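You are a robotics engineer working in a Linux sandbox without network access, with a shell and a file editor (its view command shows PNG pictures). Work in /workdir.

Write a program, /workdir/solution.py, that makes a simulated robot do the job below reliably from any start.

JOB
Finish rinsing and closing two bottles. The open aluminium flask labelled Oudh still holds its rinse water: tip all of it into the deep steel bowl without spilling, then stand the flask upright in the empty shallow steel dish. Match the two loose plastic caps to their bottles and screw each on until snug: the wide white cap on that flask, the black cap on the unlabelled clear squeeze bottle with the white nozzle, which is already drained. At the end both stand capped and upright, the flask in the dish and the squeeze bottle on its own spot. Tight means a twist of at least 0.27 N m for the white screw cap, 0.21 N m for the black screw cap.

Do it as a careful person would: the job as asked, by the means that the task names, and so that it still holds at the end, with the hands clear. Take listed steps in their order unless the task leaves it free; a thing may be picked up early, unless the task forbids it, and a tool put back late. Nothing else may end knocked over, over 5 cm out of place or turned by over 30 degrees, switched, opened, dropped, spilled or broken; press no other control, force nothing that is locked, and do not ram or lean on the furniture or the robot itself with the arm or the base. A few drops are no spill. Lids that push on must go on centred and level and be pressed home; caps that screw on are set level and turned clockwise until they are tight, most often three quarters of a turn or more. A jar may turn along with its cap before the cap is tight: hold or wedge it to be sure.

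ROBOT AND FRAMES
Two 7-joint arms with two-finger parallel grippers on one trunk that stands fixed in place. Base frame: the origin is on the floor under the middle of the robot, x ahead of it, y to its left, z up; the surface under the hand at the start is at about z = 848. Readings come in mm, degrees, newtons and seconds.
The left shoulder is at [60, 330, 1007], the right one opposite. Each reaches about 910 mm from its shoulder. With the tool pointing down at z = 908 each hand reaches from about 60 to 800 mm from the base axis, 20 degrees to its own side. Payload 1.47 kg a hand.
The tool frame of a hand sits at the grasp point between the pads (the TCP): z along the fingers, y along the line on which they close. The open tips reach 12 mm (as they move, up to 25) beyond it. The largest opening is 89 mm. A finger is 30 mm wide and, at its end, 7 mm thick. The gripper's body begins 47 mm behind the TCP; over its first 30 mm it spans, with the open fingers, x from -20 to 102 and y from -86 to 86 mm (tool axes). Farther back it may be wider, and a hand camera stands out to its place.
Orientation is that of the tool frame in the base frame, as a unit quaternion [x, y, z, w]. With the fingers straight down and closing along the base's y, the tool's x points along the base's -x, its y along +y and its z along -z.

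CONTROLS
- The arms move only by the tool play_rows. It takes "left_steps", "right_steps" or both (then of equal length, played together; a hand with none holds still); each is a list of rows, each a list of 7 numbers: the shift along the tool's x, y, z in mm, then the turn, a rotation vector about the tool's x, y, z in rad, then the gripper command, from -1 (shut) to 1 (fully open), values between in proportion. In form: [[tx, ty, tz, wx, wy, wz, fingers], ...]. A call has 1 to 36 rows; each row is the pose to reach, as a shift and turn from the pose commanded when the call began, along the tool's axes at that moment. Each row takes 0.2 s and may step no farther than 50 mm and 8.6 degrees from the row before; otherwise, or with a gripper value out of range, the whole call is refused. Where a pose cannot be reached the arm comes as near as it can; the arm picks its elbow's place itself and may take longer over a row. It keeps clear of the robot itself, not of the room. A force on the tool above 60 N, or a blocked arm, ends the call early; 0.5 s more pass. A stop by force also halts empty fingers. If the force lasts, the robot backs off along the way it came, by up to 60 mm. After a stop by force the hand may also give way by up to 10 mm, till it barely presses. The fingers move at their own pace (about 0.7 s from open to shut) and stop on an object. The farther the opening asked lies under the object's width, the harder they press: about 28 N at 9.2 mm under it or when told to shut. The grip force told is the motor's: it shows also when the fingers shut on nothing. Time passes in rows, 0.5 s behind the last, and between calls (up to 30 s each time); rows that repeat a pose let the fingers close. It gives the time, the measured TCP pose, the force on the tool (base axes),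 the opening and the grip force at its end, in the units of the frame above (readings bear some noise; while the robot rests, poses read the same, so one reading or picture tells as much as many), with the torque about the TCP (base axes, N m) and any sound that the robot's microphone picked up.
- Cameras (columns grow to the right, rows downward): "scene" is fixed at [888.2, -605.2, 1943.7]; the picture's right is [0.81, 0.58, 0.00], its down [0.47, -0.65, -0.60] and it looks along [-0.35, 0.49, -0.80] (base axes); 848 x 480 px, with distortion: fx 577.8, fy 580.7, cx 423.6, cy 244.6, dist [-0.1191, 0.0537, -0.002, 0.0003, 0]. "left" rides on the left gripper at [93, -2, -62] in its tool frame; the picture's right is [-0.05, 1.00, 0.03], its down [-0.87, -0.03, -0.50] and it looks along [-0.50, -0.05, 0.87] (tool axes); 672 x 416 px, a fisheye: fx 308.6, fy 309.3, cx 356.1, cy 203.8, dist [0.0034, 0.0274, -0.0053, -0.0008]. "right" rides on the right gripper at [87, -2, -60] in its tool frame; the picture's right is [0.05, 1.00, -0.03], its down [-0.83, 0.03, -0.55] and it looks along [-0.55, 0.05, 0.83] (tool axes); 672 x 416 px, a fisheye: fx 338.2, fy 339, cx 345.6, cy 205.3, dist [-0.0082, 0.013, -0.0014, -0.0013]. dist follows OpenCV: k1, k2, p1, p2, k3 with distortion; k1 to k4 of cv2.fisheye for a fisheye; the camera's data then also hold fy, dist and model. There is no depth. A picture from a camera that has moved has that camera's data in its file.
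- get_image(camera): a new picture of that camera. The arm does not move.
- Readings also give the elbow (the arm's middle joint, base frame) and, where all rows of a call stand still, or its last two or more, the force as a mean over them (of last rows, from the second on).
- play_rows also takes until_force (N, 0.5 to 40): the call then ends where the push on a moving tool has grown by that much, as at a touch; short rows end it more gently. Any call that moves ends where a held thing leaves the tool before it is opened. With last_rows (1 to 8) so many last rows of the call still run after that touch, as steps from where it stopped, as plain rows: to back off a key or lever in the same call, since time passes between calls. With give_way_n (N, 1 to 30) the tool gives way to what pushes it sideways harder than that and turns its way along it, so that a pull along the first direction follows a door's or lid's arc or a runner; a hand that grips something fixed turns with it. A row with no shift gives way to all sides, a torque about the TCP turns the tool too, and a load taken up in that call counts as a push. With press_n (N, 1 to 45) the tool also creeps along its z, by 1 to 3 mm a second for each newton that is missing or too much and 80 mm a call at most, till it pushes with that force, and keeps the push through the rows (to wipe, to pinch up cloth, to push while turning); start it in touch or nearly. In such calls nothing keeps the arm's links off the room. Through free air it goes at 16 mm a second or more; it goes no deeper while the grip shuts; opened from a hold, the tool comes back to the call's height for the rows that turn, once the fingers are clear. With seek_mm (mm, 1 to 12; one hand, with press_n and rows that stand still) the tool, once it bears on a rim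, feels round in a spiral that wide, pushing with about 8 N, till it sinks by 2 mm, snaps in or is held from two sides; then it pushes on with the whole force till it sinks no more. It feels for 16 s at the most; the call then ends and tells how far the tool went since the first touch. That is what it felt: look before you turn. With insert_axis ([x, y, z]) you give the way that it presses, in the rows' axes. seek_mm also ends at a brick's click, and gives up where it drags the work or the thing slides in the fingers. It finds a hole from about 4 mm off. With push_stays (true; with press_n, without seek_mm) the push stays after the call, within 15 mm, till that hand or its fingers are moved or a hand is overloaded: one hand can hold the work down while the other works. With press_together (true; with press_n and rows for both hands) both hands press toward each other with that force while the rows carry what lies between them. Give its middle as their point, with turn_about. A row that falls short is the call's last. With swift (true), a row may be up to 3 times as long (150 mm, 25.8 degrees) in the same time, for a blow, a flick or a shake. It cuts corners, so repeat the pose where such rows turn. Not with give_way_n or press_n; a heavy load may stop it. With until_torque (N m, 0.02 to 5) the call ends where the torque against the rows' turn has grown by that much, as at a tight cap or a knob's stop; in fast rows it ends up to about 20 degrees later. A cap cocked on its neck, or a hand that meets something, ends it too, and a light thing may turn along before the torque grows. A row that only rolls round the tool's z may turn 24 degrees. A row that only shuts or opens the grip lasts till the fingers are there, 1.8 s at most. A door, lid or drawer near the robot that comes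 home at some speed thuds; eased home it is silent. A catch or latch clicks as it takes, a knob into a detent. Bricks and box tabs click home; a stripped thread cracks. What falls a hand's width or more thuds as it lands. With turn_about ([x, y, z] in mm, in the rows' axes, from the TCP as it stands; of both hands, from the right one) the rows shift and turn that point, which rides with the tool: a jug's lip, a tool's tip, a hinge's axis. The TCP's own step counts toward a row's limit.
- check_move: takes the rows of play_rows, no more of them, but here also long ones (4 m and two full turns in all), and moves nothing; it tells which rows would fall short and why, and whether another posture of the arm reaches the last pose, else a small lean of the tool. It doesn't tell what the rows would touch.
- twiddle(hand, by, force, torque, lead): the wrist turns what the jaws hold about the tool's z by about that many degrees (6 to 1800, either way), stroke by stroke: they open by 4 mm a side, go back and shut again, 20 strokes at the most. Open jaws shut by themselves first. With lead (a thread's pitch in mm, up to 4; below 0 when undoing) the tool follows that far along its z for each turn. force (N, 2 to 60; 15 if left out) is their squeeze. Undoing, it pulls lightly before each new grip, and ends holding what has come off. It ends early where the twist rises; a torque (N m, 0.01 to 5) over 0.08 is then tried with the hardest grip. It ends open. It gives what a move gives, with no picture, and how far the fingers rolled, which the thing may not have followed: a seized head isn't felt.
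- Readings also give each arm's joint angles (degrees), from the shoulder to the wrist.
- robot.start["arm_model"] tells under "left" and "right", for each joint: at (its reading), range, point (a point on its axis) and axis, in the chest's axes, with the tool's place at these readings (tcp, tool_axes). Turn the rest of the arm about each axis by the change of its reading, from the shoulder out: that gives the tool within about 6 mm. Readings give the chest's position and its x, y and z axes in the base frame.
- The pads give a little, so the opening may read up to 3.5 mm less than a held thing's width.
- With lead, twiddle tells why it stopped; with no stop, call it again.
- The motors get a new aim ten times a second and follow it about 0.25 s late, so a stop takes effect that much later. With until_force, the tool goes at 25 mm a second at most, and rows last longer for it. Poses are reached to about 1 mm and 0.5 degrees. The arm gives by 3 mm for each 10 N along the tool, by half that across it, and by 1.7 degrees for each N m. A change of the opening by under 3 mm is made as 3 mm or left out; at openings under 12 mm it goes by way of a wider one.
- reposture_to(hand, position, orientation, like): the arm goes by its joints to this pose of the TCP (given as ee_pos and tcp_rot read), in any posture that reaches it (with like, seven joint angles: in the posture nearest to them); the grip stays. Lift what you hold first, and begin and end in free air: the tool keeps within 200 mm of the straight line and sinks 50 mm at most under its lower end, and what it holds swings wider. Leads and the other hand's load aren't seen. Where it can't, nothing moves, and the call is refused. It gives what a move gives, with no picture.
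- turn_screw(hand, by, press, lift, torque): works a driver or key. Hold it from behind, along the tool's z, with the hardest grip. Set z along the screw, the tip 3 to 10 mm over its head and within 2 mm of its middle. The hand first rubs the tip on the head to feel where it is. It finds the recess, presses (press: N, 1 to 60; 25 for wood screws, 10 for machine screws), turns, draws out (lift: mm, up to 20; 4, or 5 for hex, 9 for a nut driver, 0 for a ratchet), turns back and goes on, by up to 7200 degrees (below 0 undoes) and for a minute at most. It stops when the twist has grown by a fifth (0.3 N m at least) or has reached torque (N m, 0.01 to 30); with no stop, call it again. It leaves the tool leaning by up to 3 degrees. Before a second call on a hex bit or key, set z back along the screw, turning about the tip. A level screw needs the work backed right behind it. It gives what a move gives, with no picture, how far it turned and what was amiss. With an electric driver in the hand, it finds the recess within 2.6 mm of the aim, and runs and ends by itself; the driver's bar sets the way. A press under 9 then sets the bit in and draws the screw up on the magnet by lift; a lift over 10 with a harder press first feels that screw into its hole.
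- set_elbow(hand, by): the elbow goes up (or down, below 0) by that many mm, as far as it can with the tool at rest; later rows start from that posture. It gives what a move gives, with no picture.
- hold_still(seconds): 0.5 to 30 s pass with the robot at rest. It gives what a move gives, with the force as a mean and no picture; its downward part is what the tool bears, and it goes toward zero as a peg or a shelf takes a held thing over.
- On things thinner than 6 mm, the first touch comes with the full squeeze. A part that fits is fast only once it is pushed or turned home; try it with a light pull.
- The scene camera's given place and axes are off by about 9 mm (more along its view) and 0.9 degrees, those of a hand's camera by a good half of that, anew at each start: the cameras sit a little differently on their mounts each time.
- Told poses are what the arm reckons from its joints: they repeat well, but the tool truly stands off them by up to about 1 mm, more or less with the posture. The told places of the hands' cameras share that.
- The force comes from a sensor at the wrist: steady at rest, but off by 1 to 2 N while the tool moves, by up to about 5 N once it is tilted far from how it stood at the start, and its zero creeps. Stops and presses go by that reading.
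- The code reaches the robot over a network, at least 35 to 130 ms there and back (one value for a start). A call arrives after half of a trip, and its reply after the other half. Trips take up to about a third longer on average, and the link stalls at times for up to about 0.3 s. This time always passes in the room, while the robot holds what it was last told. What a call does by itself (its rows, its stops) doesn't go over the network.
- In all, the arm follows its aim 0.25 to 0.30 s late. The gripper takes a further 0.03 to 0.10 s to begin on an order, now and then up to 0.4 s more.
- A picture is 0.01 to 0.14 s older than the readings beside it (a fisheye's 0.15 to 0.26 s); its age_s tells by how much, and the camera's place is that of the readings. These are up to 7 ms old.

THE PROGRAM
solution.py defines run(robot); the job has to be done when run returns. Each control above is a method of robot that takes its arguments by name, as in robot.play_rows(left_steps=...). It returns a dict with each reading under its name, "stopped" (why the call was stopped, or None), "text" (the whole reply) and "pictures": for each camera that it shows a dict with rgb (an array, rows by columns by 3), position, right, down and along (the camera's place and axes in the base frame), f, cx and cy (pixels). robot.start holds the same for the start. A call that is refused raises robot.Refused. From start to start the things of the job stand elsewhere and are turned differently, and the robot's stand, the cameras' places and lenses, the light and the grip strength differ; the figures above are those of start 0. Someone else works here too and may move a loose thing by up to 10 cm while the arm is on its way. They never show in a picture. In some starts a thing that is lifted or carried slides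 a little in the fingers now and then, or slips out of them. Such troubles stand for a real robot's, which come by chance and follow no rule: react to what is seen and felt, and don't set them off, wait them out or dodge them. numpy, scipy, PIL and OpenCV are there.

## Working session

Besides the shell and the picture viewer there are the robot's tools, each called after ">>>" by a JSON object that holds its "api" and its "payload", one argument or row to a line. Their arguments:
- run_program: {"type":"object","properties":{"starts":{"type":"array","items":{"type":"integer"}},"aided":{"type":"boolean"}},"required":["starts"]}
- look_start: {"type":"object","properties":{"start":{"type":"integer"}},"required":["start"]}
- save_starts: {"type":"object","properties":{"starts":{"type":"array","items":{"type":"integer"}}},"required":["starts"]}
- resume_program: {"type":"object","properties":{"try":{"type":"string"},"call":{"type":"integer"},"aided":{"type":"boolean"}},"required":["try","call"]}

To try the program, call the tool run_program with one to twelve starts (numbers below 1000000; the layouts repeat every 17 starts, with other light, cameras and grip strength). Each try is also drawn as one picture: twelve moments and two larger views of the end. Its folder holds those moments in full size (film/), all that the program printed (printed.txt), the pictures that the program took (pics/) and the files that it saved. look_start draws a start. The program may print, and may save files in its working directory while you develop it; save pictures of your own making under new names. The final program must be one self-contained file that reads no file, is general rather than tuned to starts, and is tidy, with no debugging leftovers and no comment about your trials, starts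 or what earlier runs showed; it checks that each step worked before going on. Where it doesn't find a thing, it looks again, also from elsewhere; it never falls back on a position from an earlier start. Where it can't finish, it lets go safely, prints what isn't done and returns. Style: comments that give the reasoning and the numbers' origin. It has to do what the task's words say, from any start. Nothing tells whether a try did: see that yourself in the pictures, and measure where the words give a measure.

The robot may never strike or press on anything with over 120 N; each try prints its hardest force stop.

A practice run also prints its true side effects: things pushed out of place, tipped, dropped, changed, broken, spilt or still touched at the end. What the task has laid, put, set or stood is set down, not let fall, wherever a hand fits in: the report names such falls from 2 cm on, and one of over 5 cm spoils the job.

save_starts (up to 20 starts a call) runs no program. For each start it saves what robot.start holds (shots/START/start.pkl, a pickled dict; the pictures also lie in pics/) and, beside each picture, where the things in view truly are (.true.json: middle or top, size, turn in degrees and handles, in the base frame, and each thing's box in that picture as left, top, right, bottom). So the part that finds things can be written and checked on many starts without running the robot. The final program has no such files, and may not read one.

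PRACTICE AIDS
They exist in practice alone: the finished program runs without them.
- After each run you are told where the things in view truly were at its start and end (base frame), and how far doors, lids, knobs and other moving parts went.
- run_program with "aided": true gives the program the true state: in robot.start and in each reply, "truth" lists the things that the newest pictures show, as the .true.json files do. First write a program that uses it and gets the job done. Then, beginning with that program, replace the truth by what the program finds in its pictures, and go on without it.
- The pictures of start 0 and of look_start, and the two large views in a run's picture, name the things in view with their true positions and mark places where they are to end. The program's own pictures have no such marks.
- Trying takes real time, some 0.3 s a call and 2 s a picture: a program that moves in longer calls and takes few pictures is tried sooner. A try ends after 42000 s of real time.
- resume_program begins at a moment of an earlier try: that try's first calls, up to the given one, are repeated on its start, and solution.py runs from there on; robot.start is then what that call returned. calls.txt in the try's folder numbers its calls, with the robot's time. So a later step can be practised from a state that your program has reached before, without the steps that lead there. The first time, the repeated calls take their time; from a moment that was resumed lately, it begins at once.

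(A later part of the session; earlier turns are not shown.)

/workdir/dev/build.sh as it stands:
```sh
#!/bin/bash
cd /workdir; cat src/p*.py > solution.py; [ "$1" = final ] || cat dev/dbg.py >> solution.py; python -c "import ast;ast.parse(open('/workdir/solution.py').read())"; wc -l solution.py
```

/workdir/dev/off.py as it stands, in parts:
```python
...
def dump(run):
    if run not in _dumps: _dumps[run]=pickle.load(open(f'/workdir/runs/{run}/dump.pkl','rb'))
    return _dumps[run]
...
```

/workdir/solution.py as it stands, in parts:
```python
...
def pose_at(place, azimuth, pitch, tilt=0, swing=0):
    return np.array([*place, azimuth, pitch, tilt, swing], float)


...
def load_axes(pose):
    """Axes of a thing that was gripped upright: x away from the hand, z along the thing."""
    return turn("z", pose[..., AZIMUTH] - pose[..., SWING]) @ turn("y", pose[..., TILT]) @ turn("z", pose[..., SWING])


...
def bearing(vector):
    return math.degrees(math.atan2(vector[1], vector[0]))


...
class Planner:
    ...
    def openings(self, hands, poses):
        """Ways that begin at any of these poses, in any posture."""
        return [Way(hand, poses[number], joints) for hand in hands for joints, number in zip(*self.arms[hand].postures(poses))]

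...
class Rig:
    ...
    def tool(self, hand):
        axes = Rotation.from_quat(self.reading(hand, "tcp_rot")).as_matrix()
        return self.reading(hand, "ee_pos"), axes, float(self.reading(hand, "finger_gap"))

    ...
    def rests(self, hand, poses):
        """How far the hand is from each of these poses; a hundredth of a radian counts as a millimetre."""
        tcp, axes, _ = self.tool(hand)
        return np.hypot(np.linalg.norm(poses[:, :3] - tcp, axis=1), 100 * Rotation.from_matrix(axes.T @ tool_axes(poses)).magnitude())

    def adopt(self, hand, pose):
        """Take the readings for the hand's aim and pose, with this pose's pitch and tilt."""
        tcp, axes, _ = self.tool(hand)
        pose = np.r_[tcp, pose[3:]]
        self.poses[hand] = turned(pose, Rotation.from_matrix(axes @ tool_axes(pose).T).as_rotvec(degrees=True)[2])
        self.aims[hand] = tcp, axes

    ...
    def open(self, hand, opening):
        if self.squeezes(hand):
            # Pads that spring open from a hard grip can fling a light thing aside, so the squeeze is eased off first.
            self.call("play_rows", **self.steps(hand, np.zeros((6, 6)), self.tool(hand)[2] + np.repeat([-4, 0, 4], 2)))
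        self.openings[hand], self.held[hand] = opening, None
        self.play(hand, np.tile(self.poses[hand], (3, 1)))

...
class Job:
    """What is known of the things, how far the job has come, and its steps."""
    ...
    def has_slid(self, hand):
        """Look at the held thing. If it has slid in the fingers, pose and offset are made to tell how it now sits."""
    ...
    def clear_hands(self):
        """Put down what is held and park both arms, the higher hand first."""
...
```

View /workdir/runs/060_start108/film.png

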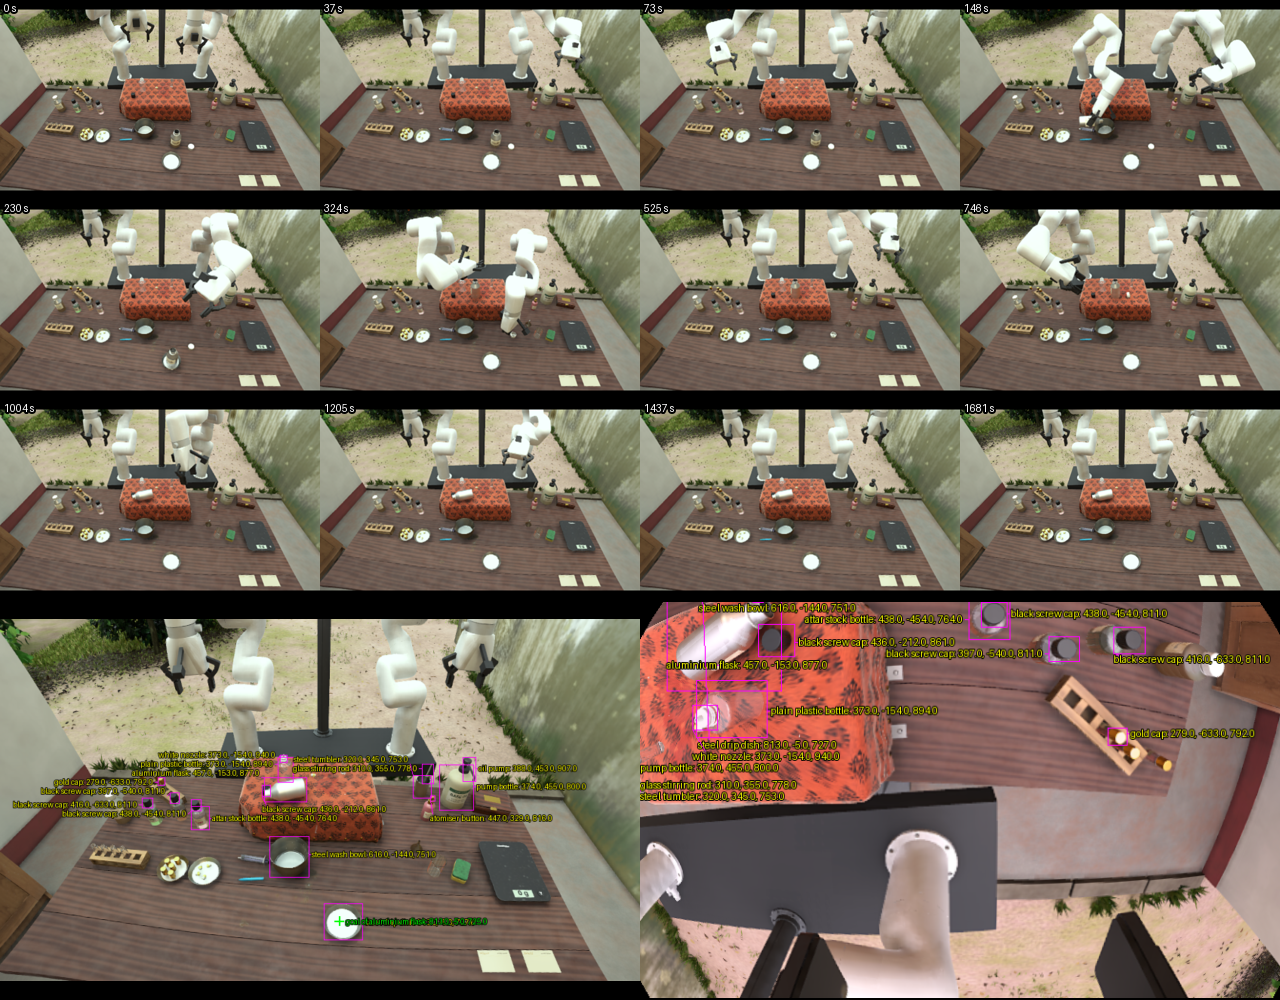

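```bash
cd /workdir && f=runs/060_start108/log.txt; flt() { grep -v "^      view\|hold_s\|refine" | sed -E 's/ q ?\[[^]]*\]//g; s/  +/ /g; s/, /,/g; s/ T \[[^]]*\]//' | cut -c1-200; }; sed -n 258,292p $f | flt; echo ......; sed -n 505,540p $f | flt; echo ......; sed -n 725,772p $f | flt; sed -n '/def turn_over/,/def bring_home/p' src/p8_job.py
```

```text
 -> has_moved True
 hollow -0.31
 134 t302 play_r l [735.9 113.6 774.8] yaw 47.9 F [-0.1,0.7,-0.4] g 56.9 0N 
touch_down left [736.2 113.7 745.8 48. 0. 0. 0. ] 7
 135 t304 play_r l [736. 113.6 753.2] yaw 47.9 F [-0.3,0.4,-0.1] g 56.9 0N {'until_force': 5} 
 136 t307 play_r l [736.4 113.4 741. ] yaw 47.9 F [0.1,0.1,0.4] g 56.9 0N {'until_force': 3} stopped in row 13 (left hand): the force on the tool changed by as much as was asked; the commanded pose no
 -> touch_down True
 137 t308 play_r l [736.4 113.5 744.1] yaw 47.9 F [-0.3,0.4,-0.2] g 56.9 0N 
 138 t310 play_r l [736.4 113.5 744. ] yaw 47.9 F [-0.1,0.4,-0.1] g 33.7 28N 
seat_cap left flask
carry left .
 139 t311 play_r l [735.7 113.9 778.4] yaw 47.9 F [0.3,0.4,0.1] g 33.7 28N 
has_slid left
 TRUE white screw cap [736.0,115.0,761.0] foot [753.0,769.0] yaw 83.0 tilt 0
 slide [ 0.2 -0.4 0.4] 0.0 0.54
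 -> has_slid False
 142 t315 play_r l [696.8 89.3 830.8] yaw 42.5 F [0.2,0.5,-0.2] g 0.0 22N stopped in row 7 (left hand): the held thing left the tool; the commanded pose is now the measured one 
TROUBLE the left hand does not hold the white cap: its opening reads 0 mm
clear_hands
put_aside right
unload right
 143 t316 play_r r [439.3 -74.8 902.2] yaw 144.2 F [0.6,-0.2,-0.9] g 56.3 28N {'until_force': 3} stopped in row 4 (right hand): the force on the tool changed by as much as was asked; the commanded pos
 144 t318 play_r r [439.3 -74.8 902.2] yaw 144.2 F [0.5,-0.1,-1.3] g 60.8 0N 
 145 t320 play_r r [439.3 -74.8 902.2] yaw 144.2 F [0.6,-0.1,-1.4] g 80.5 0N 
rise right
 146 t324 play_r r [ 439.7 -74.8 1097.1] yaw 144.1 F [0.5,-0.1,-1.3] g 80.8 0N 
 147 t326 repost r [ 299.9 -400.5 1150. ] yaw -0.3 F [0.5,0.2,-0.8] g 80.5 0N 
 148 t328 play_r r [ 300.1 -400.4 1150.1] yaw -0.2 F [0.6,0.3,-0.8] g 88.4 0N 
put_aside left
unload left
 149 t329 play_r l [697.2 89.5 831.1] yaw 42.5 F [0.1,0.3,-0.4] g 23.9 0N 
rise left
......
 -> has_moved True
 hollow 0.76
 287 t604 play_r l [658.5 144.2 775. ] yaw 240.1 F [-0.3,0.7,0.0] g 56.3 0N 
touch_down left [ 658.5 143.6 745.6 -120. 0. 0. 0. ] 7
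 288 t606 play_r l [658.6 143.6 752. ] yaw 240.0 F [-0.2,0.5,-0.3] g 56.3 0N {'until_force': 5} 
 289 t608 play_r l [658.6 143.7 740.9] yaw 240.1 F [0.0,0.8,0.1] g 56.9 0N {'until_force': 3} stopped in row 11 (left hand): the force on the tool changed by as much as was asked; the commanded pose n
 -> touch_down True
 290 t610 play_r l [658.5 143.8 750.3] yaw 240.1 F [-0.7,1.0,-0.3] g 56.9 0N 
 291 t611 play_r l [658.6 143.7 750.3] yaw 240.0 F [-0.6,1.0,-0.2] g 33.1 28N 
rise left
 292 t617 play_r l [ 633.2 150.6 1099. ] yaw 239.8 F [-0.2,1.3,-0.5] g 33.1 28N 
 293 t620 repost l [ 300. 400. 1150.] yaw 0.0 F [-0.5,1.1,-0.3] g 32.8 27N 
 294 t623 repost l [ 450.3 105.3 1099.3] yaw 270.0 F [0.9,1.4,-0.7] g 32.8 27N 
 295 t626 repost r [ 449.9 -105.1 1097.8] yaw 90.0 F [1.7,-0.1,-1.6] g 88.4 0N 
 296 t629 play_r l [ 449.7 25.8 1098.3] yaw -89.8 F [1.5,1.9,-1.4] g 32.8 27N 
 297 t631 play_r r [ 449.8 -25.3 1098.7] yaw 90.1 F [2.0,0.1,-1.6] g 88.4 0N 
 298 t633 play_r r [ 449.7 -25.9 1098.7] yaw 90.0 F [1.8,-0.7,-1.6] g 0.0 22N 
TROUBLE the right hand does not hold the white cap: its opening reads 0 mm
clear_hands
put_aside right
unload right
 299 t634 play_r r [ 450. -26.3 1098.7] yaw 89.9 F [3.0,-1.4,-1.7] g 23.6 0N 
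rise right
 300 t637 repost r [ 299.8 -400.5 1150.3] yaw -0.1 F [1.3,0.5,-1.2] g 23.9 0N 
 301 t639 play_r r [ 300. -400.4 1150.2] yaw -0.0 F [1.5,0.5,-1.4] g 88.4 0N 
put_aside left
TROUBLE there is no free way to put the white cap down
unload left
 302 t646 play_r l [ 450.1 25.9 1050.5] yaw -89.8 F [1.6,1.3,-0.9] g 32.8 27N {'until_force': 3} 
 303 t654 play_r l [ 450.3 25.9 1003.5] yaw 270.0 F [1.7,1.3,-0.5] g 32.8 27N {'until_force': 3} 
 304 t661 play_r l [450.4 26.2 956.2] yaw 270.0 F [1.5,1.6,-0.7] g 32.8 27N {'until_force': 3} 
 305 t669 play_r l [450. 25.9 908.4] yaw -89.8 F [1.5,1.1,-0.7] g 32.8 26N {'until_force': 3} 
 306 t671 play_r l [450. 25.7 902.2] yaw -89.8 F [1.1,2.0,1.0] g 32.8 28N {'until_force': 3} stopped in row 7 (left hand): the force on the tool changed by as much as was asked; the commanded pose now
 307 t674 play_r l [450.1 25.8 902.2] yaw 269.8 F [1.8,1.6,-0.9] g 37.3 0N 
 308 t675 play_r l [450.1 25.8 902.2] yaw 269.7 F [1.7,1.5,-0.7] g 57.2 0N 
rise left
......
 lying [ 436. -213. 848.6] 83 0.52
 -> find [ 435.8 -211.7 848.6]
work
turn_over white cap
take Way(right 0.4 grip [435,41,876,132,0,0,0] | approach [435,41,1099,132,0,0,0]) white cap 9.3
approach Way(right 0.4 grip [435,41,876,132,0,0,0] | approach [435,41,1099,132,0,0,0]) white cap
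 440 t952 repost r [ 436. 40.2 1098.8] yaw 131.9 F [0.9,0.4,-1.5] g 88.7 0N 
 441 t954 play_r r [ 435.1 41.2 1098.7] yaw 131.9 F [0.9,0.5,-1.7] g 56.9 0N 
 442 t957 play_r r [435.4 41. 945.4] yaw 131.9 F [0.9,0.7,-1.4] g 56.3 0N 
has_moved white cap view111
 -> has_moved True
 hollow 0.68
 445 t960 play_r r [435.6 41.9 905.7] yaw 131.9 F [1.1,0.6,-1.5] g 56.3 0N 
touch_down right [435.6 42. 875.8 132. 0. 0. 0. ] 7
 446 t961 play_r r [435.9 41.8 882.7] yaw 131.9 F [1.1,0.6,-1.8] g 56.3 0N {'until_force': 5} 
 447 t964 play_r r [436.1 42.2 869.8] yaw 131.9 F [1.1,0.8,-1.1] g 56.9 0N {'until_force': 3} stopped in row 12 (right hand): the force on the tool changed by as much as was asked; the commanded pose 
 -> touch_down True
 448 t966 play_r r [435.4 42. 878.9] yaw 132.0 F [0.9,0.7,-1.8] g 56.9 0N 
 449 t968 play_r r [435.4 42. 878.9] yaw 132.0 F [1.0,0.7,-1.8] g 33.7 28N 
rise right
 450 t972 play_r r [ 436.1 41. 1098.6] yaw 131.9 F [0.9,0.7,-1.9] g 33.7 28N 
 451 t973 repost r [ 463. -75.5 1131. ] yaw 106.8 F [2.4,-4.9,1.9] g 0.0 20N stopped (right hand): the held thing left the tool; the commanded pose is now the measured one {'heard': 'thud,thud'}
TROUBLE the right arm did not arrive: stopped (right hand): the held thing left the tool; the commanded pose is now the measured one
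clear_hands
put_aside left
unload left
rise left
 452 t974 repost l [ 299.8 400.1 1149.9] yaw -0.3 F [-0.4,0.9,-0.3] g 88.4 0N 
put_aside right
put right [435.6 42. 848.6]
carry right . None
 453 t976 play_r r [ 458.4 -62.7 1124.1] yaw 108.2 F [0.9,0.8,-1.8] g 0.0 20N 
TROUBLE the right hand does not hold the white cap: its opening reads 0 mm
unload right
 454 t978 play_r r [ 458.1 -62.4 1124.2] yaw 108.4 F [0.8,0.5,-1.9] g 23.9 0N {'heard': 'thud'}
rise right
 455 t980 repost r [ 300.4 -400.1 1150.1] yaw 0.0 F [0.9,0.8,-1.7] g 23.9 0N 
 456 t983 play_r r [ 300.2 -399.9 1150. ] yaw 0.0 F [1.0,0.8,-1.5] g 88.7 0N 
survey
 TRUE aluminium flask [457.0,-153.0,877.0] foot [836.0,918.0] yaw 14.0 tilt 90
    def turn_over(self, cap):
        """Turn an upturned cap over: one hand takes it by its rim, and the other takes it from there by its top."""
        rig, kind, planner = self.rig, KINDS[cap], self.planner()
        way = self.best(planner.grips(HANDS, cap, [0]), f"take the {cap}")
        giver, taker = way.hand, OTHER[way.hand]
        choices = [(down, spot) for spot in planner.free_spots(cap, 3) for down in planner.moved(cap, spot).grips([taker], cap, [0])]
        down, spot = self.best(choices, f"put the {cap} down")
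        # The hands meet in free air, pointing at each other; the fingertips of each stay 1.5 mm short of the cap's middle.
        reach = fingertip(kind.width) + 1.5

        def facing(hand, back):
            return pose_at((450, SIDE[hand] * (reach + back), self.terrain.travel_z), -90 * SIDE[hand], 90)

        self.take(way, cap, kind.middle + 1.5)
        self.rise(giver)
        # The wrist has far to swing between pointing down and pointing across, so both hands go by their parking places.
        rig.travel(giver, PARKED[giver])
        for hand in (giver, taker):
            rig.travel(hand, facing(hand, 80))
        for hand in (giver, taker):
            rig.move(hand, facing(hand, 0), CAREFUL)
        rig.grip(taker, cap)
        rig.open(giver, OPEN)
        self.offsets[taker] = -(reach + kind.middle) * UP
        self.upturned.remove(cap)
        rig.move(giver, facing(giver, 80), CAREFUL)
        rig.park(giver)
        rig.move(taker, facing(taker, 80), CAREFUL)
        rig.travel(taker, PARKED[taker])
        rig.travel(taker, down.leg("approach")[-1], down.postures("approach")[-1])
        self.put(taker, spot)
        self.park()

    def bring_home(self, bottle):
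```

```bash
cd /workdir && sed -n '/    def survey/,/def has_slid/p' src/p8_job.py; grep -n "TRUE aluminium\|TRUE white" runs/060_start108/log.txt | tr -s ' ' | cut -c1-140
```

```text
    def survey(self):
        """Look over the whole work area with both hands, and find everything anew."""
        rig = self.rig
        # Further surveys look from other places, and from higher up, since the flask may then stand on the block.
        change = (-20, 0, 30, 8 * (-1) ** self.surveys, 0) if self.surveys else 0
        self.surveys += 1
        views = [rig.view(hand) for hand in HANDS]
        rig.park("right")
        for hand in HANDS:
            for x, y, z, azimuth, pitch in np.add(SURVEY, change):
                rig.travel(hand, pose_at((x, SIDE[hand] * y, z), SIDE[hand] * azimuth, pitch))
                views.append(rig.view(hand))
            rig.park(hand)
        rig.mounts, cloth_z, misfit = calibrate(views)
        # Views that are well calibrated agree to 0.3 mm.
        if misfit > 1.5:
            raise Trouble("the pictures do not agree with each other")
        room, feet = Room(views, cloth_z), {}
        # A cap that four surveys have missed is given up, so that the rest can still be done.
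        loose = [cap for bottle, cap in CAP_OF.items() if bottle not in self.screwed and self.misses[cap] < 4]
        for name in ["dish", "bowl", *CAP_OF, *loose]:
            feet[name] = self.find(name, views, room, feet)
        mark_glassware(views, room)
        self.feet, self.terrain = feet, Terrain(room, feet, self.fallen)

    def find(self, name, views, room, found):
        """A thing's foot, wherever in both arms' reach it stands."""
        # The clear bottle may leave no trace in the height map.
        likely = room.table if name == "bottle" else ndimage.binary_dilation(room.rises > 0, iterations=6)
        cells = room.grid.at(room.ground)[room.block | likely]
        cells = cells[cells[:, 0] > 230]
        for vessel in found.keys() & {"dish", "bowl"}:
            cells[apart(cells, found[vessel]) < 35, 2] += DISH_FLOOR
        # The other dishes and the stock bottles to the sides look much like things of the job. Once they are on the
        # map, the search can go on between them, where a dropped thing may have rolled.
        cells = cells[self.terrain.clutter(cells + 0.7 * KINDS[name].tiers[-1][1] * UP) > 3 if self.terrain
                      else np.abs(cells[:, 1]) < 450]

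        def merit(candidate):
            foot, clearness = candidate
            if name in self.feet:
                return clearness - apart(foot, self.feet[name]) / 2000
            return clearness - (speckle(views, foot) if name == "dish" else 0)

        foot, clearness = max(search(views, EDGES[self.guise(name)], cells), key=merit)
        # A thing that is there shows with 0.5 to 0.9, anything else in reach with 0.35 at the most.
        standing, outlines = clearness > 0.42, LYING_EDGES.get(self.guise(name))
        if name in CAP_OF.values() or name in CAP_OF and not standing:
            # A cap on its side also fits as a standing one, only less well.
            places = cells[apart(cells, foot) < 14] if standing else cells[::3]
            place, top, lying = search_lying(views, outlines, KINDS[name], places)
            if lying > (refine(views, outlines, foot)[1] + 0.03 if standing else 0.38):
                self.fallen[name] = top
                return place
        if not standing:
            self.misses[name] += 1
            raise Trouble(f"the {name} is not to be seen anywhere")
        self.fallen.pop(name, None)
        return foot

    def has_moved(self, name, view, tolerance=0):
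        """Look for a thing where it was. If it is farther off than the tolerance, its place is put right."""
        around = self.feet[name] + Grid(3, (-120, -120), (121, 121)).at(0).reshape(-1, 3)
        if name in self.fallen:
            near, top = around[apart(around, self.feet[name]) < 25], self.fallen[name]
            foot, _, clearness = search_lying([view], LYING_EDGES[self.guise(name)], KINDS[name], near, [bearing(top)])
            # A view along the thing tells well how far it has rolled, but not how far off it is.
            foot = foot - top * ((foot - self.feet[name]) @ top)
        else:
            foot, clearness = refine([view], EDGES[self.guise(name)], self.feet[name])
            if clearness < 0.45 or apart(foot, self.feet[name]) > 4:
                elsewhere, there = search([view], EDGES[self.guise(name)], around)[0]
                if there > max(clearness + 0.1, 0.4):
                    foot, clearness = elsewhere, there
        if clearness < 0.28:
            raise Trouble(f"the {name} is not to be seen near where it was")
        moved = apart(foot, self.feet[name]) > tolerance
        if moved:
            self.feet[name] = foot
        return moved

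    def has_slid(self, hand):
3: TRUE aluminium flask [706.0, 28.0, 779.0] foot [718.0, 841.0] yaw 83.0 tilt 0
23: TRUE white screw cap [736.0, 115.0, 726.0] foot [718.0, 734.0] yaw 83.0 tilt 0
116: TRUE aluminium flask [706.0, 28.0, 899.0] foot [838.0, 961.0] yaw 83.0 tilt 0
123: TRUE aluminium flask [630.0, -144.0, 900.0] foot [838.0, 961.0] yaw 53.0 tilt 0
145: TRUE aluminium flask [631.0, -144.0, 899.0] foot [836.0, 961.0] yaw 52.0 tilt 2
161: TRUE aluminium flask [811.0, -6.0, 899.0] foot [836.0, 961.0] yaw 52.0 tilt 2
180: TRUE aluminium flask [813.0, -3.0, 783.0] foot [722.0, 845.0] yaw 52.0 tilt 0
210: TRUE aluminium flask [813.0, -3.0, 814.0] foot [753.0, 876.0] yaw 52.0 tilt 0
217: TRUE aluminium flask [437.0, -71.0, 953.0] foot [891.0, 1015.0] yaw -27.0 tilt 1
231: TRUE aluminium flask [436.0, -71.0, 910.0] foot [848.0, 971.0] yaw -27.0 tilt 0
273: TRUE white screw cap [736.0, 115.0, 761.0] foot [753.0, 769.0] yaw 83.0 tilt 0
551: TRUE white screw cap [449.0, 8.0, 866.0] foot [843.0, 890.0] yaw 27.0 tilt 105
657: TRUE white screw cap [436.0, 42.0, 856.0] foot [848.0, 864.0] yaw 148.0 tilt 180
769: TRUE aluminium flask [457.0, -153.0, 877.0] foot [836.0, 918.0] yaw 14.0 tilt 90
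```

```bash
cd /workdir && grep -l "^turn_over white" runs/*/log.txt; grep -l "^turn_over black" runs/*/log.txt; flt() { grep -v "^      view\|hold_s\|refine" | sed -E 's/ q ?\[[^]]*\]//g; s/  +/ /g; s/, /,/g; s/ T \[[^]]*\]//' | cut -c1-150; }; for f in $(grep -l "^turn_over white" runs/*/log.txt | grep -v 060); do echo == $f; grep -A62 "^turn_over white" $f | flt | sed -n 9,42p; done; sed -n 86,91p solution.py; grep -n "^    29[2-8] \|^    45[01] " runs/060_start108/log.txt | cut -c1-190
```

```text
runs/032_start1/log.txt
runs/032_start3/log.txt
runs/033_start1/log.txt
runs/033_start3/log.txt
runs/039_start3/log.txt
runs/060_start108/log.txt
runs/032_start1/log.txt
runs/032_start3/log.txt
runs/033_start1/log.txt
runs/033_start3/log.txt
runs/039_start3/log.txt
runs/046_start109/log.txt
runs/047_start109/log.txt
runs/051_start138/log.txt
== runs/032_start1/log.txt
 61 t113 play_r l [747.7 164.2 768.8] yaw -47.8 F [0.2,0.1,0.5] g 56.8 
touch_down left [747.3 164. 738.8 -48. 12. 0. 0. ] 7
 62 t115 play_r l [747.6 164.3 746.2] yaw -47.8 F [0.8,0.1,0.0] g 56.8 {'until_force': 5} 
 63 t118 play_r l [748. 164.3 732.6] yaw -47.8 F [0.1,-0.1,1.0] g 56.8 {'until_force': 3} stopped in row 13 (left hand): the force on the tool changed
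 -> touch_down True
 64 t119 play_r l [747.6 164. 735.5] yaw -47.9 F [0.1,0.3,0.1] g 56.8 
 65 t121 play_r l [747.8 163.9 735.7] yaw -47.9 F [0.3,0.3,0.4] g 33.6 
 66 t125 play_r l [746.4 162.9 949.1] yaw -48.3 F [0.2,-0.1,0.3] g 33.6 
 67 t128 play_r l [746.9 163.3 949.1] yaw -18.1 F [0.0,0.4,0.5] g 33.6 
 68 t129 play_r l [746.7 162.8 988.1] yaw -18.3 F [0.2,0.1,0.4] g 33.6 
 69 t135 play_r l [494.8 -69.5 988.6] yaw 11.9 F [0.6,-0.2,0.4] g 33.6 
touch_down left [496.1 -68.8 866.9 12. 12. 0. 0. ] 25
 70 t140 play_r l [494.4 -69.2 891.2] yaw 11.9 F [0.3,-0.4,0.2] g 33.6 {'until_force': 5} 
 71 t144 play_r l [495. -68.9 865.8] yaw 11.9 F [0.3,-0.3,1.1] g 33.6 {'until_force': 3} stopped in row 21 (left hand): the force on the tool changed 
 -> touch_down True
let_go left white cap
 72 t147 play_r l [494.9 -68.9 865.6] yaw 11.9 F [0.4,-0.3,0.2] g 37.6 
 73 t148 play_r l [494.9 -68.9 865.6] yaw 11.9 F [0.5,-0.3,0.3] g 56.8 
 74 t150 play_r l [495.1 -68.4 935.7] yaw 11.9 F [0.1,0.2,-0.1] g 56.8 
 TRUE white screw cap [498.0,-68.0,846.0] foot [838.0,854.0] yaw 157.0 tilt 0
has_moved white cap view19
 -> has_moved True
 77 t154 play_r l [ 495. -68.8 1086.7] yaw 11.9 F [0.0,0.1,0.2] g 56.8 
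 78 t156 repost l [ 299.3 400.7 1149.7] yaw 0.2 F [0.6,-0.1,0.0] g 56.8 
 79 t158 play_r l [ 300.2 400. 1149.8] yaw 0.2 F [0.4,-0.2,0.2] g 88.7 
turn_over white cap
take Way(left 10.2 grip [506,-54,866,-120,58,0,0] | approach [541,6,1087,-120,58,0,0] | raise [506,-54,941,-120,58,0,0] | turn [506,-54,941,-150,-32,0
approach Way(left 10.2 grip [506,-54,866,-120,58,0,0] | approach [541,6,1087,-120,58,0,0] | raise [506,-54,941,-120,58,0,0] | turn [506,-54,941,-150,-
 80 t169 repost l [ 541. 5.5 1087.1] yaw 239.9 F [0.1,0.4,-0.2] g 88.7 
 81 t171 play_r l [ 540.9 5.8 1087. ] yaw 240.0 F [0.2,0.4,0.2] g 56.8 
 82 t173 play_r l [540.9 6.4 989.9] yaw 240.0 F [0.0,0.7,0.0] g 56.8 
has_moved white cap view20
 -> has_moved True
TROUBLE the white cap stands 27 mm from where it was
== runs/032_start3/log.txt
TROUBLE the white cap stands 25 mm from where it was
clear_hands
put_aside left
unload left
rise left
put_aside right
unload right
rise right
 61 t119 play_r r [ 505.1 -290.9 1100.7] yaw 264.1 F [-0.2,0.0,-0.4] g 56.8 
 62 t121 repost r [ 299.1 -399.9 1150.1] yaw -0.1 F [-0.2,0.2,-0.2] g 56.8 
 63 t123 play_r r [ 299.2 -399.9 1150.2] yaw -0.1 F [-0.1,0.2,-0.3] g 88.8 
survey
 68 t128 repost l [ 410. 169.6 1089.6] yaw 262.1 F [0.4,0.1,-0.1] g 88.8 
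 71 t132 repost l [ 359.7 60. 1089.9] yaw -8.1 F [0.2,0.1,0.1] g 88.8 
 74 t136 repost l [ 500.2 120.3 1110.2] yaw -28.1 F [-0.2,0.4,-0.3] g 88.8 
 77 t140 repost l [ 709.8 89.1 1090.1] yaw -33.0 F [0.3,-0.1,-0.4] g 88.8 
 80 t144 repost l [ 580.1 79.8 1089.8] yaw 52.0 F [0.0,-0.4,-0.3] g 88.8 
 83 t150 repost l [ 620.1 230.4 1089.9] yaw -88.0 F [0.3,0.2,-0.2] g 88.8 
 86 t153 repost l [ 700.5 390.5 1089.4] yaw -18.0 F [0.1,-0.2,0.2] g 88.8 
 89 t156 repost l [ 450.1 439.7 1109.6] yaw -32.9 F [0.2,0.0,0.2] g 88.8 
 92 t160 repost l [ 299.9 399.8 1150.1] yaw 0.1 F [0.3,-0.2,0.0] g 88.8 
 93 t162 repost r [ 409.8 -169.8 1089.6] yaw 98.0 F [-0.2,0.0,-0.2] g 88.8 
 96 t167 repost r [ 359.5 -59.7 1090.3] yaw 8.0 F [0.2,0.1,-0.4] g 88.8 
 99 t170 repost r [ 500. -120.1 1109.1] yaw 28.0 F [0.5,-0.1,-0.5] g 88.8 
 102 t174 repost r [ 709.6 -89.5 1090.5] yaw 33.0 F [0.0,0.2,-0.2] g 88.8 
--
turn_over white cap
take Way(right 10.0 grip [505,-291,754,-96,-32,0,0] | approach [505,-291,1100,-96,-32,0,0] | raise [505,-291,964,-96,-32,0,0] | turn [505,-291,964,-96
approach Way(right 10.0 grip [505,-291,754,-96,-32,0,0] | approach [505,-291,1100,-96,-32,0,0] | raise [505,-291,964,-96,-32,0,0] | turn [505,-291,964
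 118 t227 repost r [ 505.5 -290.3 1099.9] yaw 264.1 F [0.1,-0.1,-0.1] g 88.8 
 119 t228 play_r r [ 504.9 -291.5 1100.2] yaw 264.1 F [-0.1,0.0,0.1] g 56.8 
 120 t232 play_r r [ 505.3 -290.8 824. ] yaw 264.1 F [0.1,0.2,-0.2] g 56.8 
has_moved white cap view37
 -> has_moved True
== runs/033_start1/log.txt
 61 t113 play_r l [746.7 163.3 768.3] yaw -36.2 F [0.2,-0.1,0.4] g 56.8 
touch_down left [746.8 163.4 738.8 -36. 12. 0. 0. ] 7
 62 t115 play_r l [746.5 163.5 745.7] yaw -36.2 F [0.6,-0.1,0.0] g 56.8 {'until_force': 5} 
 63 t118 play_r l [746.9 163.3 732.7] yaw -36.1 F [0.6,-0.4,0.8] g 56.8 {'until_force': 3} stopped in row 12 (left hand): the force on the tool change
 -> touch_down True
 64 t119 play_r l [746.9 163.4 735.8] yaw -36.2 F [-0.1,0.1,0.1] g 56.8 
 65 t121 play_r l [746.8 163.5 735.7] yaw -36.2 F [0.0,-0.1,0.2] g 33.2 
 66 t125 play_r l [746. 163.2 968.5] yaw -36.2 F [0.0,-0.3,0.2] g 33.2 
 67 t131 play_r l [499.5 -69.4 967.4] yaw -36.2 F [0.7,-0.4,0.1] g 33.2 
touch_down left [496.8 -65.7 866.9 -36. 12. 0. 0. ] 25
 68 t135 play_r l [496. -65.7 890.1] yaw -36.2 F [0.2,-0.2,0.6] g 33.2 {'until_force': 5} 
 69 t139 play_r l [496.4 -66.7 865.8] yaw -36.2 F [0.5,0.1,1.0] g 33.2 {'until_force': 3} stopped in row 21 (left hand): the force on the tool changed
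 -> touch_down True
let_go left white cap
 70 t142 play_r l [496.3 -66.6 865.8] yaw -36.2 F [0.1,0.0,0.6] g 37.6 
 71 t143 play_r l [496.5 -66.6 865.8] yaw -36.2 F [0.2,-0.2,0.3] g 57.6 
 72 t145 play_r l [497. -66.8 936. ] yaw -36.2 F [0.3,0.1,0.3] g 57.6 
has_moved white cap view19
 -> has_moved True
 75 t149 play_r l [ 497.1 -66.6 1087. ] yaw -36.1 F [0.5,-0.2,0.0] g 57.6 
 76 t151 repost l [ 300.7 399.8 1150.8] yaw -0.2 F [0.4,-0.1,0.4] g 57.6 
 77 t154 play_r l [ 299.9 400.1 1149.7] yaw -0.2 F [0.0,0.0,0.3] g 88.3 
turn_over white cap
take Way(left 9.4 grip [510,-56,866,228,58,0,0] | approach [491,40,1087,228,58,0,0] | lift [510,-56,1016,228,58,0,0] | cross [500,-68,1016,192,-32,0,0
approach Way(left 9.4 grip [510,-56,866,228,58,0,0] | approach [491,40,1087,228,58,0,0] | lift [510,-56,1016,228,58,0,0] | cross [500,-68,1016,192,-32
 78 t162 repost l [ 490.8 39.6 1087.3] yaw 228.0 F [0.0,0.3,-0.2] g 88.3 
 79 t164 play_r l [ 490.8 39.8 1087.3] yaw 228.1 F [-0.1,0.4,-0.3] g 57.6 
 80 t166 play_r l [556.9 -4.6 990.9] yaw 227.9 F [-0.1,0.3,-0.3] g 57.6 
has_moved white cap view20
 -> has_moved True
 83 t170 play_r l [509.9 -57.4 895.3] yaw 228.0 F [0.1,0.4,-0.1] g 57.6 
touch_down left [510.1 -57.1 865.7 228. 58. 0. 0. ] 7
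 84 t172 play_r l [510.1 -57.5 872.8] yaw 228.0 F [0.4,0.2,0.0] g 57.6 {'until_force': 5} 
 85 t174 play_r l [510.3 -57.4 862.2] yaw 228.0 F [0.5,-0.1,0.8] g 57.6 {'until_force': 3} stopped in row 11 (left hand): the force on the tool change
== runs/033_start3/log.txt
 61 t115 play_r r [ 504.1 -292.9 785.1] yaw 252.1 F [0.0,0.1,-0.2] g 56.8 
touch_down right [ 503.8 -292.7 755. -108. -32. 0. 0. ] 7
 62 t117 play_r r [ 504. -293. 761.7] yaw 252.1 F [-0.1,-0.1,-0.6] g 56.8 {'until_force': 5} 
 63 t120 play_r r [ 503.7 -293.1 748.9] yaw 252.1 F [-0.3,0.0,0.0] g 56.8 {'until_force': 3} stopped in row 12 (right hand): the force on the tool cha
 -> touch_down True
 64 t121 play_r r [ 503.7 -292.7 751.5] yaw 252.0 F [0.0,0.0,-0.3] g 56.8 
 65 t123 play_r r [ 503.9 -292.7 752.4] yaw 252.0 F [-0.6,0.3,2.5] g 33.6 
 66 t127 play_r r [ 502.4 -289.7 985.5] yaw 252.0 F [0.1,0.0,-0.7] g 33.6 
 67 t133 play_r r [451.4 1.5 984.4] yaw -72.2 F [-0.1,-0.1,-0.9] g 33.6 
touch_down right [447. 15.3 752.1 -72. 58. 0. 0. ] 25
 68 t142 play_r r [447.5 15.7 775.4] yaw -72.0 F [-0.2,-0.3,-0.8] g 33.6 {'until_force': 5} 
 69 t147 play_r r [447.1 15.7 750.7] yaw -72.1 F [-0.2,0.0,-0.3] g 33.6 {'until_force': 3} stopped in row 21 (right hand): the force on the tool chang
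 -> touch_down True
let_go right white cap
 70 t149 play_r r [447.1 15.7 750.6] yaw -72.1 F [-0.3,-0.2,-0.5] g 37.5 
 71 t150 play_r r [447.1 15.7 750.6] yaw -72.1 F [-0.3,-0.2,-0.4] g 56.8 
 72 t154 play_r r [425.5 82.4 874.6] yaw -72.1 F [-0.3,-0.2,-0.6] g 56.8 
has_moved white cap view19
 lying [455. -6. 723.6] -73 0.89
 -> has_moved True
 75 t157 play_r r [ 372.6 22.9 1100.8] yaw -72.1 F [-0.1,0.1,-0.3] g 56.8 
 76 t161 repost r [ 299.5 -400.6 1150.3] yaw -0.1 F [-0.4,0.1,-0.4] g 56.8 
 77 t163 play_r r [ 299.7 -400.6 1150.3] yaw -0.1 F [-0.3,0.2,-0.4] g 88.8 
turn_over white cap
take Way(left 2.1 grip [458,-16,755,-73,-32,0,0] | approach [398,37,1101,-73,-32,0,0] | lift [458,-16,905,-73,-32,0,0] | cross [396,44,905,-109,58,0,0
approach Way(left 2.1 grip [458,-16,755,-73,-32,0,0] | approach [398,37,1101,-73,-32,0,0] | lift [458,-16,905,-73,-32,0,0] | cross [396,44,905,-109,58
 78 t169 repost l [ 397.3 37. 1101. ] yaw -72.9 F [0.3,-0.6,0.1] g 88.8 
 79 t172 play_r l [ 397.2 37. 1101. ] yaw -73.0 F [0.4,-0.7,0.2] g 56.8 
 80 t174 play_r l [457.9 -15.8 825.1] yaw -73.0 F [0.3,-1.0,-0.1] g 56.8 
has_moved white cap view20
 lying [456. -5. 723.6] -59 0.83
 -> has_moved True
 83 t177 play_r l [459.1 -14.8 784.7] yaw -73.0 F [0.3,-0.5,0.3] g 56.8 
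touch_down left [458.9 -14.6 755. -73. -32. 0. 0. ] 7
== runs/039_start3/log.txt
 108 t627 play_r r [396.6 45.1 780.1] yaw 131.8 F [-0.6,0.6,0.0] g 56.8 
touch_down right [396.7 44.9 750.4 132. 0. 0. 0. ] 7
 109 t629 play_r r [397. 45. 757.5] yaw 131.8 F [-0.4,0.6,-0.1] g 56.8 {'until_force': 5} 
 110 t632 play_r r [397.3 45.3 744.3] yaw 131.8 F [-0.8,0.3,0.7] g 56.8 {'until_force': 3} stopped in row 13 (right hand): the force on the tool chang
 -> touch_down True
 111 t633 play_r r [396.7 45. 753.8] yaw 131.8 F [-0.3,0.6,-0.5] g 56.8 
 112 t635 play_r r [396.7 45. 753.8] yaw 131.8 F [-0.5,0.5,-0.4] g 33.1 
rise right
 113 t641 play_r r [ 396.8 45.1 1101. ] yaw 132.0 F [-0.7,0.4,-0.2] g 33.1 
 114 t643 repost r [ 449.9 -105.8 1100.9] yaw 89.9 F [0.1,0.1,-0.3] g 33.1 
 115 t646 repost l [ 450.1 105.8 1100.4] yaw 269.8 F [-0.4,-0.2,-0.3] g 88.8 
 116 t649 play_r r [ 450. -25.5 1101.1] yaw 90.2 F [-0.2,0.1,-0.3] g 33.1 
 117 t651 play_r l [ 450.6 25.6 1100.9] yaw 269.8 F [-0.1,-0.1,-0.2] g 88.8 
 118 t653 play_r l [ 450.7 25.9 1100.7] yaw 269.8 F [-0.1,0.1,-0.2] g 33.6 
 119 t655 play_r r [ 450.2 -25.9 1101.1] yaw 90.1 F [-0.1,0.1,-0.3] g 37.5 
 120 t657 play_r r [ 450.2 -25.9 1101.1] yaw 90.0 F [-0.2,0.1,-0.4] g 88.8 
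 121 t659 play_r r [ 450. -105.6 1100.5] yaw 90.0 F [0.0,0.5,-0.5] g 88.8 
 122 t662 repost r [ 299.9 -400.3 1150. ] yaw -0.1 F [-1.0,0.8,-0.2] g 88.8 
 123 t665 repost l [ 428.3 96.1 1101. ] yaw 203.9 F [-0.6,-0.5,-0.3] g 33.6 
put left [428. 96. 723.2]
carry left . None
 124 t666 play_r l [ 428.1 96.1 1100.6] yaw 204.0 F [-0.3,-0.4,-0.1] g 33.6 
has_slid left
 TRUE white screw cap [429.0,96.0,1073.0] foot [1065.0,1081.0] yaw -86.0 tilt 0
 slide [-2.4 -0. 3.8] 0.0 0.51
 -> has_slid False
 127 t669 play_r l [ 428.1 96.1 1100.6] yaw 204.0 F [-0.3,-0.4,-0.1] g 33.6 
has_slid left
 slide [-2.7 -0. 3.8] -1.0 0.52
 -> has_slid False
 -> carry Way(left 0.5 lift [428,96,1101,-156,0,0,0] | cross [428,96,1101,-156,0,0,0] | lower [428,96,757,-156,0,0,0] | leave [428,96,1101,-156,0,0,0]
touch_down left [ 428. 96. 756.7 -156. 0. 0. 0. ] 25
 130 t684 play_r l [428. 95.8 781.5] yaw 203.9 F [-0.4,-0.3,0.3] g 33.6 {'until_force': 5} 
 131 t688 play_r l [428. 96.5 759.1] yaw 203.9 F [-0.2,-0.2,0.7] g 33.6 {'until_force': 3} stopped in row 19 (left hand): the force on the tool change


def fingertip(gap):
    """How far the fingers end beyond the TCP: they swing on parallel links."""
    return np.interp(gap, [25, 45, 65, 89], [25, 23, 19.5, 12])

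515:    292 t617 play_r l [ 633.2  150.6 1099. ] yaw 239.8 F [-0.2, 1.3, -0.5] T [-0.15, -0.03, -0.01] g 33.1 28N q [15, 30, 4, 54, -2, 96, -102]   
516:    293 t620 repost l [ 300.  400. 1150.] yaw 0.0 F [-0.5, 1.1, -0.3] T [-0.13, -0.08, -0.01] g 32.8 27N q [-16, -41, 0, 121, 0, 100, -16]   
517:    294 t623 repost l [ 450.3  105.3 1099.3] yaw 270.0 F [0.9, 1.4, -0.7] T [-0.07, 0.0, -0.14] g 32.8 27N q [-3, -7, -1, 136, 88, 93, -129]   
518:    295 t626 repost r [ 449.9 -105.1 1097.8] yaw 90.0 F [1.7, -0.1, -1.6] T [0.23, 0.01, 0.25] g 88.4 0N q [-3, -7, -1, 136, 88, 93, -129]   
519:    296 t629 play_r l [ 449.7   25.8 1098.3] yaw -89.8 F [1.5, 1.9, -1.4] T [-0.18, 0.02, -0.23] g 32.8 27N q [3, -6, 6, 135, 97, 83, -130]   
520:    297 t631 play_r r [ 449.8  -25.3 1098.7] yaw 90.1 F [2.0, 0.1, -1.6] T [0.24, -0.01, 0.29] g 88.4 0N q [3, -6, 6, 135, 96, 83, -129]   
521:    298 t633 play_r r [ 449.7  -25.9 1098.7] yaw 90.0 F [1.8, -0.7, -1.6] T [0.25, 0.0, 0.26] g 0.0 22N q [3, -6, 6, 135, 96, 83, -129]   
749:    450 t972 play_r r [ 436.1   41.  1098.6] yaw 131.9 F [0.9, 0.7, -1.9] T [-0.11, 0.13, 0.0] g 33.7 28N q [39, 11, 6, 82, -1, 87, -87]   
750:    451 t973 repost r [ 463.   -75.5 1131. ] yaw 106.8 F [2.4, -4.9, 1.9] T [0.43, 0.27, 0.03] g 0.0 20N q [32, 1, 1, 89, -1, 89, -74]  stopped (right hand): the held thing left the tool
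```

```bash
cd /workdir && python3 - <<'EOF'
import pickle
D=pickle.load(open('runs/060_start159/dump.pkl','rb'))
m={h:[round(float(x),3) for x in v] for h,v in D['mounts'].items()}; print(m)
open('dev/harness159.py','w').write(f'''

import types
_ji0 = Job.__init__
def _staged(self, robot):
    _ji0(self, robot); rig = self.rig
    rig.mounts = {{h: np.array(v) for h, v in {m}.items()}}
    for hand, pitch in (("right", 58), ("left", 72)):
        tcp, axes, _ = rig.tool(hand)
        rig.adopt(hand, pose_at(tcp, bearing(axes[:, 2]), pitch)); print(rig.poses[hand], rig.rests(hand, rig.poses[hand][None]))
    rig.openings["right"], rig.held["right"] = 42.7, "flask"
    self.feet["flask"] = np.array([706., 28, 718])
    self.offsets["right"] = (self.feet["flask"] - (707.4, 22.5, 776.8)) @ load_axes(rig.poses["right"]) * (1, 0, 1)
    self.terrain = types.SimpleNamespace(travel_z=1098, room=types.SimpleNamespace(table_z=718))
    try: print("slid", self.has_slid("right"))
    except Trouble as trouble:
        print("Trouble:", trouble, self.offsets["right"]); self.clear_hands()
    self.terrain = None
Job.__init__ = _staged
''')
EOF
dev/build.sh && cat dev/harness159.py >> solution.py
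```

```text
{'left': [2.688, -3.949, -7.111, -0.171, -0.057, -0.346], 'right': [2.509, -1.757, -6.928, -0.31, 0.205, -0.152]}
1869 solution.py
```

>>> {"api": "resume_program", "payload": {
  "try": "055_start159",
  "call": 66
}}

```text
start 159: the program ran to its end; ended at 852 s after 327 calls; force stops 0; side effects: none; picture: runs/061_start159/film.png
truly, at the start (base frame, mm): aluminium flask middle [706.0, 28.0, 779.0], turned 83.0 degrees; steel wash bowl middle [616.0, -144.0, 751.0], turned -87.0 degrees; steel drip dish middle [813.0, -5.0, 727.0], turned 83.0 degrees; plain plastic bottle middle [373.0, -154.0, 894.0], turned 83.0 degrees; white nozzle middle [373.0, -154.0, 940.0], turned 83.0 degrees; roll-on bottle middle [345.0, 40.0, 881.0], turned 83.0 degrees; black screw cap middle [436.0, -212.0, 861.0], turned 83.0 degrees; roller plug middle [358.0, -62.0, 854.0], turned -51.0 degrees; atomiser button middle [447.0, 329.0, 816.0], slid to -0.0 (shut 0.0, open 6.0); oil pump middle [388.0, 453.0, 907.0], slid to -0.0 (shut 0.0, open 13.0); glass stirring rod middle [310.0, 355.0, 778.0], turned 136.0 degrees
truly, at the end (base frame, mm): aluminium flask middle [812.0, -6.0, 783.0], turned 21.0 degrees; steel wash bowl middle [616.0, -144.0, 751.0], turned -87.0 degrees; steel drip dish middle [813.0, -5.0, 727.0], turned 83.0 degrees; plain plastic bottle middle [371.0, -154.0, 894.0], turned 84.0 degrees; oil pump middle [388.0, 453.0, 907.0], slid to -0.0 (shut 0.0, open 13.0); black screw cap middle [371.0, -154.0, 942.0], turned 8.0 degrees; black screw cap middle [438.0, -454.0, 811.0], turned 87.0 degrees; atomiser button middle [447.0, 329.0, 816.0], slid to -0.0 (shut 0.0, open 6.0); pump bottle middle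 [374.0, 455.0, 800.0], turned 83.0 degrees; glass stirring rod middle [310.0, 355.0, 778.0], turned 136.0 degrees; black screw cap middle [397.0, -540.0, 811.0], turned 85.0 degrees; steel tumbler middle [320.0, 345.0, 753.0], turned 136.0 degrees; attar stock bottle middle [438.0, -454.0, 764.0], turned 87.0 degrees; black screw cap middle [416.0, -633.0, 811.0], turned 83.0 degrees; gold cap middle [279.0, -633.0, 792.0], turned 59.0 degrees; rose water atomiser middle [447.0, 329.0, 761.0], turned 101.0 degrees
truly, parts that move: atomiser button slides from 0 (shut) to 6 (open) mm: -0 at the start, -0 to -0 on the way, -0 at the end; oil pump slides from 0 (shut) to 13 (open) mm: -0 at the start, -0 to -0 on the way, -0 at the end; syringe plunger slides from 0 (shut) to 58 (open) mm: -0 at the start, -0 to -0 on the way, -0 at the end; kitchen scale tare button slides from 0 (shut) to 2 (open) mm: -0 at the start, -0 to -0 on the way, -0 at the end; gift case lid turns from 0 (shut) to 105 (open) degrees: -0 at the start, -0 to -0 on the way, -0 at the end
[707.7  22.7 896.7  95.8  58.    0.    0. ] [0.4]
[ 649.8  290.1 1097.5  -79.9   72.     0.     0. ] [0.4]
Trouble: the flask has slid far in the fingers [   4.1   -0.4 -101.8]
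The white cap is tight: 0.52 N m after 273 degrees.
The black cap is tight: 0.34 N m after 451 degrees.
Done: the flask is emptied, and both bottles stand capped in their places.
robot 852 s, cpu 102 s, 440 MB
```

```bash
cd /workdir && dev/build.sh final && diff dev/solution_final_055.py solution.py; grep -n "open(\"\|pickle\|truth\|development" solution.py; md5sum solution.py; cp solution.py dev/solution_final_062.py
```

```text
1783 solution.py
576,577c576,577
<     def fit(*stages):
<         slide = np.zeros(4)
---
>     def fit(sunk, *stages):
>         slide = np.r_[-sunk * up @ axes, 0]
586c586
<             size = np.c_[(feet - foot + gripped * (ups - up)) @ axes, slides[:, 3]] / (8, 4, 5, 9)
---
>             size = np.c_[(feet - foot + sunk * up + gripped * (ups - up)) @ axes, slides[:, 3]] / (8, 4, 5, 9)
591,594c591,597
<     near = fit(((2, 2, 2, 1), (1, 1, 1, 2), 0.7))
<     far = fit(((17, 0, 10, 2), (2, 0, 2, 6), 1.5), ((3, 2, 3, 7), (1, 1, 1, 2), 0.7))
<     # Edges in the background can make a wrong fit better by up to 0.06.
<     return far if far[2] > near[2] + 0.08 else near
---
>     closer = (3, 2, 3, 7), (1, 1, 1, 2), 0.7
>     fits = [fit(0, ((2, 2, 2, 1), (1, 1, 1, 2), 0.7)), fit(0, ((17, 0, 10, 2), (2, 0, 2, 6), 1.5), closer)]
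>     if top - gripped > 35:
>         # A bottle can sink by some 50 mm before its shoulder leaves the pads.
>         fits.append(fit(35, ((10, 1, 8, 2), (2, 1.5, 2, 6), 1.5), closer))
>     # Edges in the background can make a wrong fit better by up to 0.06, so the nearer of two like fits is believed.
>     return next(f for f in fits if f[2] + 0.08 >= max(other[2] for other in fits))
1510a1514,1515
>         if name == "flask" and not self.emptied:
>             print("The flask has fallen over with its water in it: some may be spilt.")
e864b327783209092eeb60fa02fa2ef9  solution.py
```

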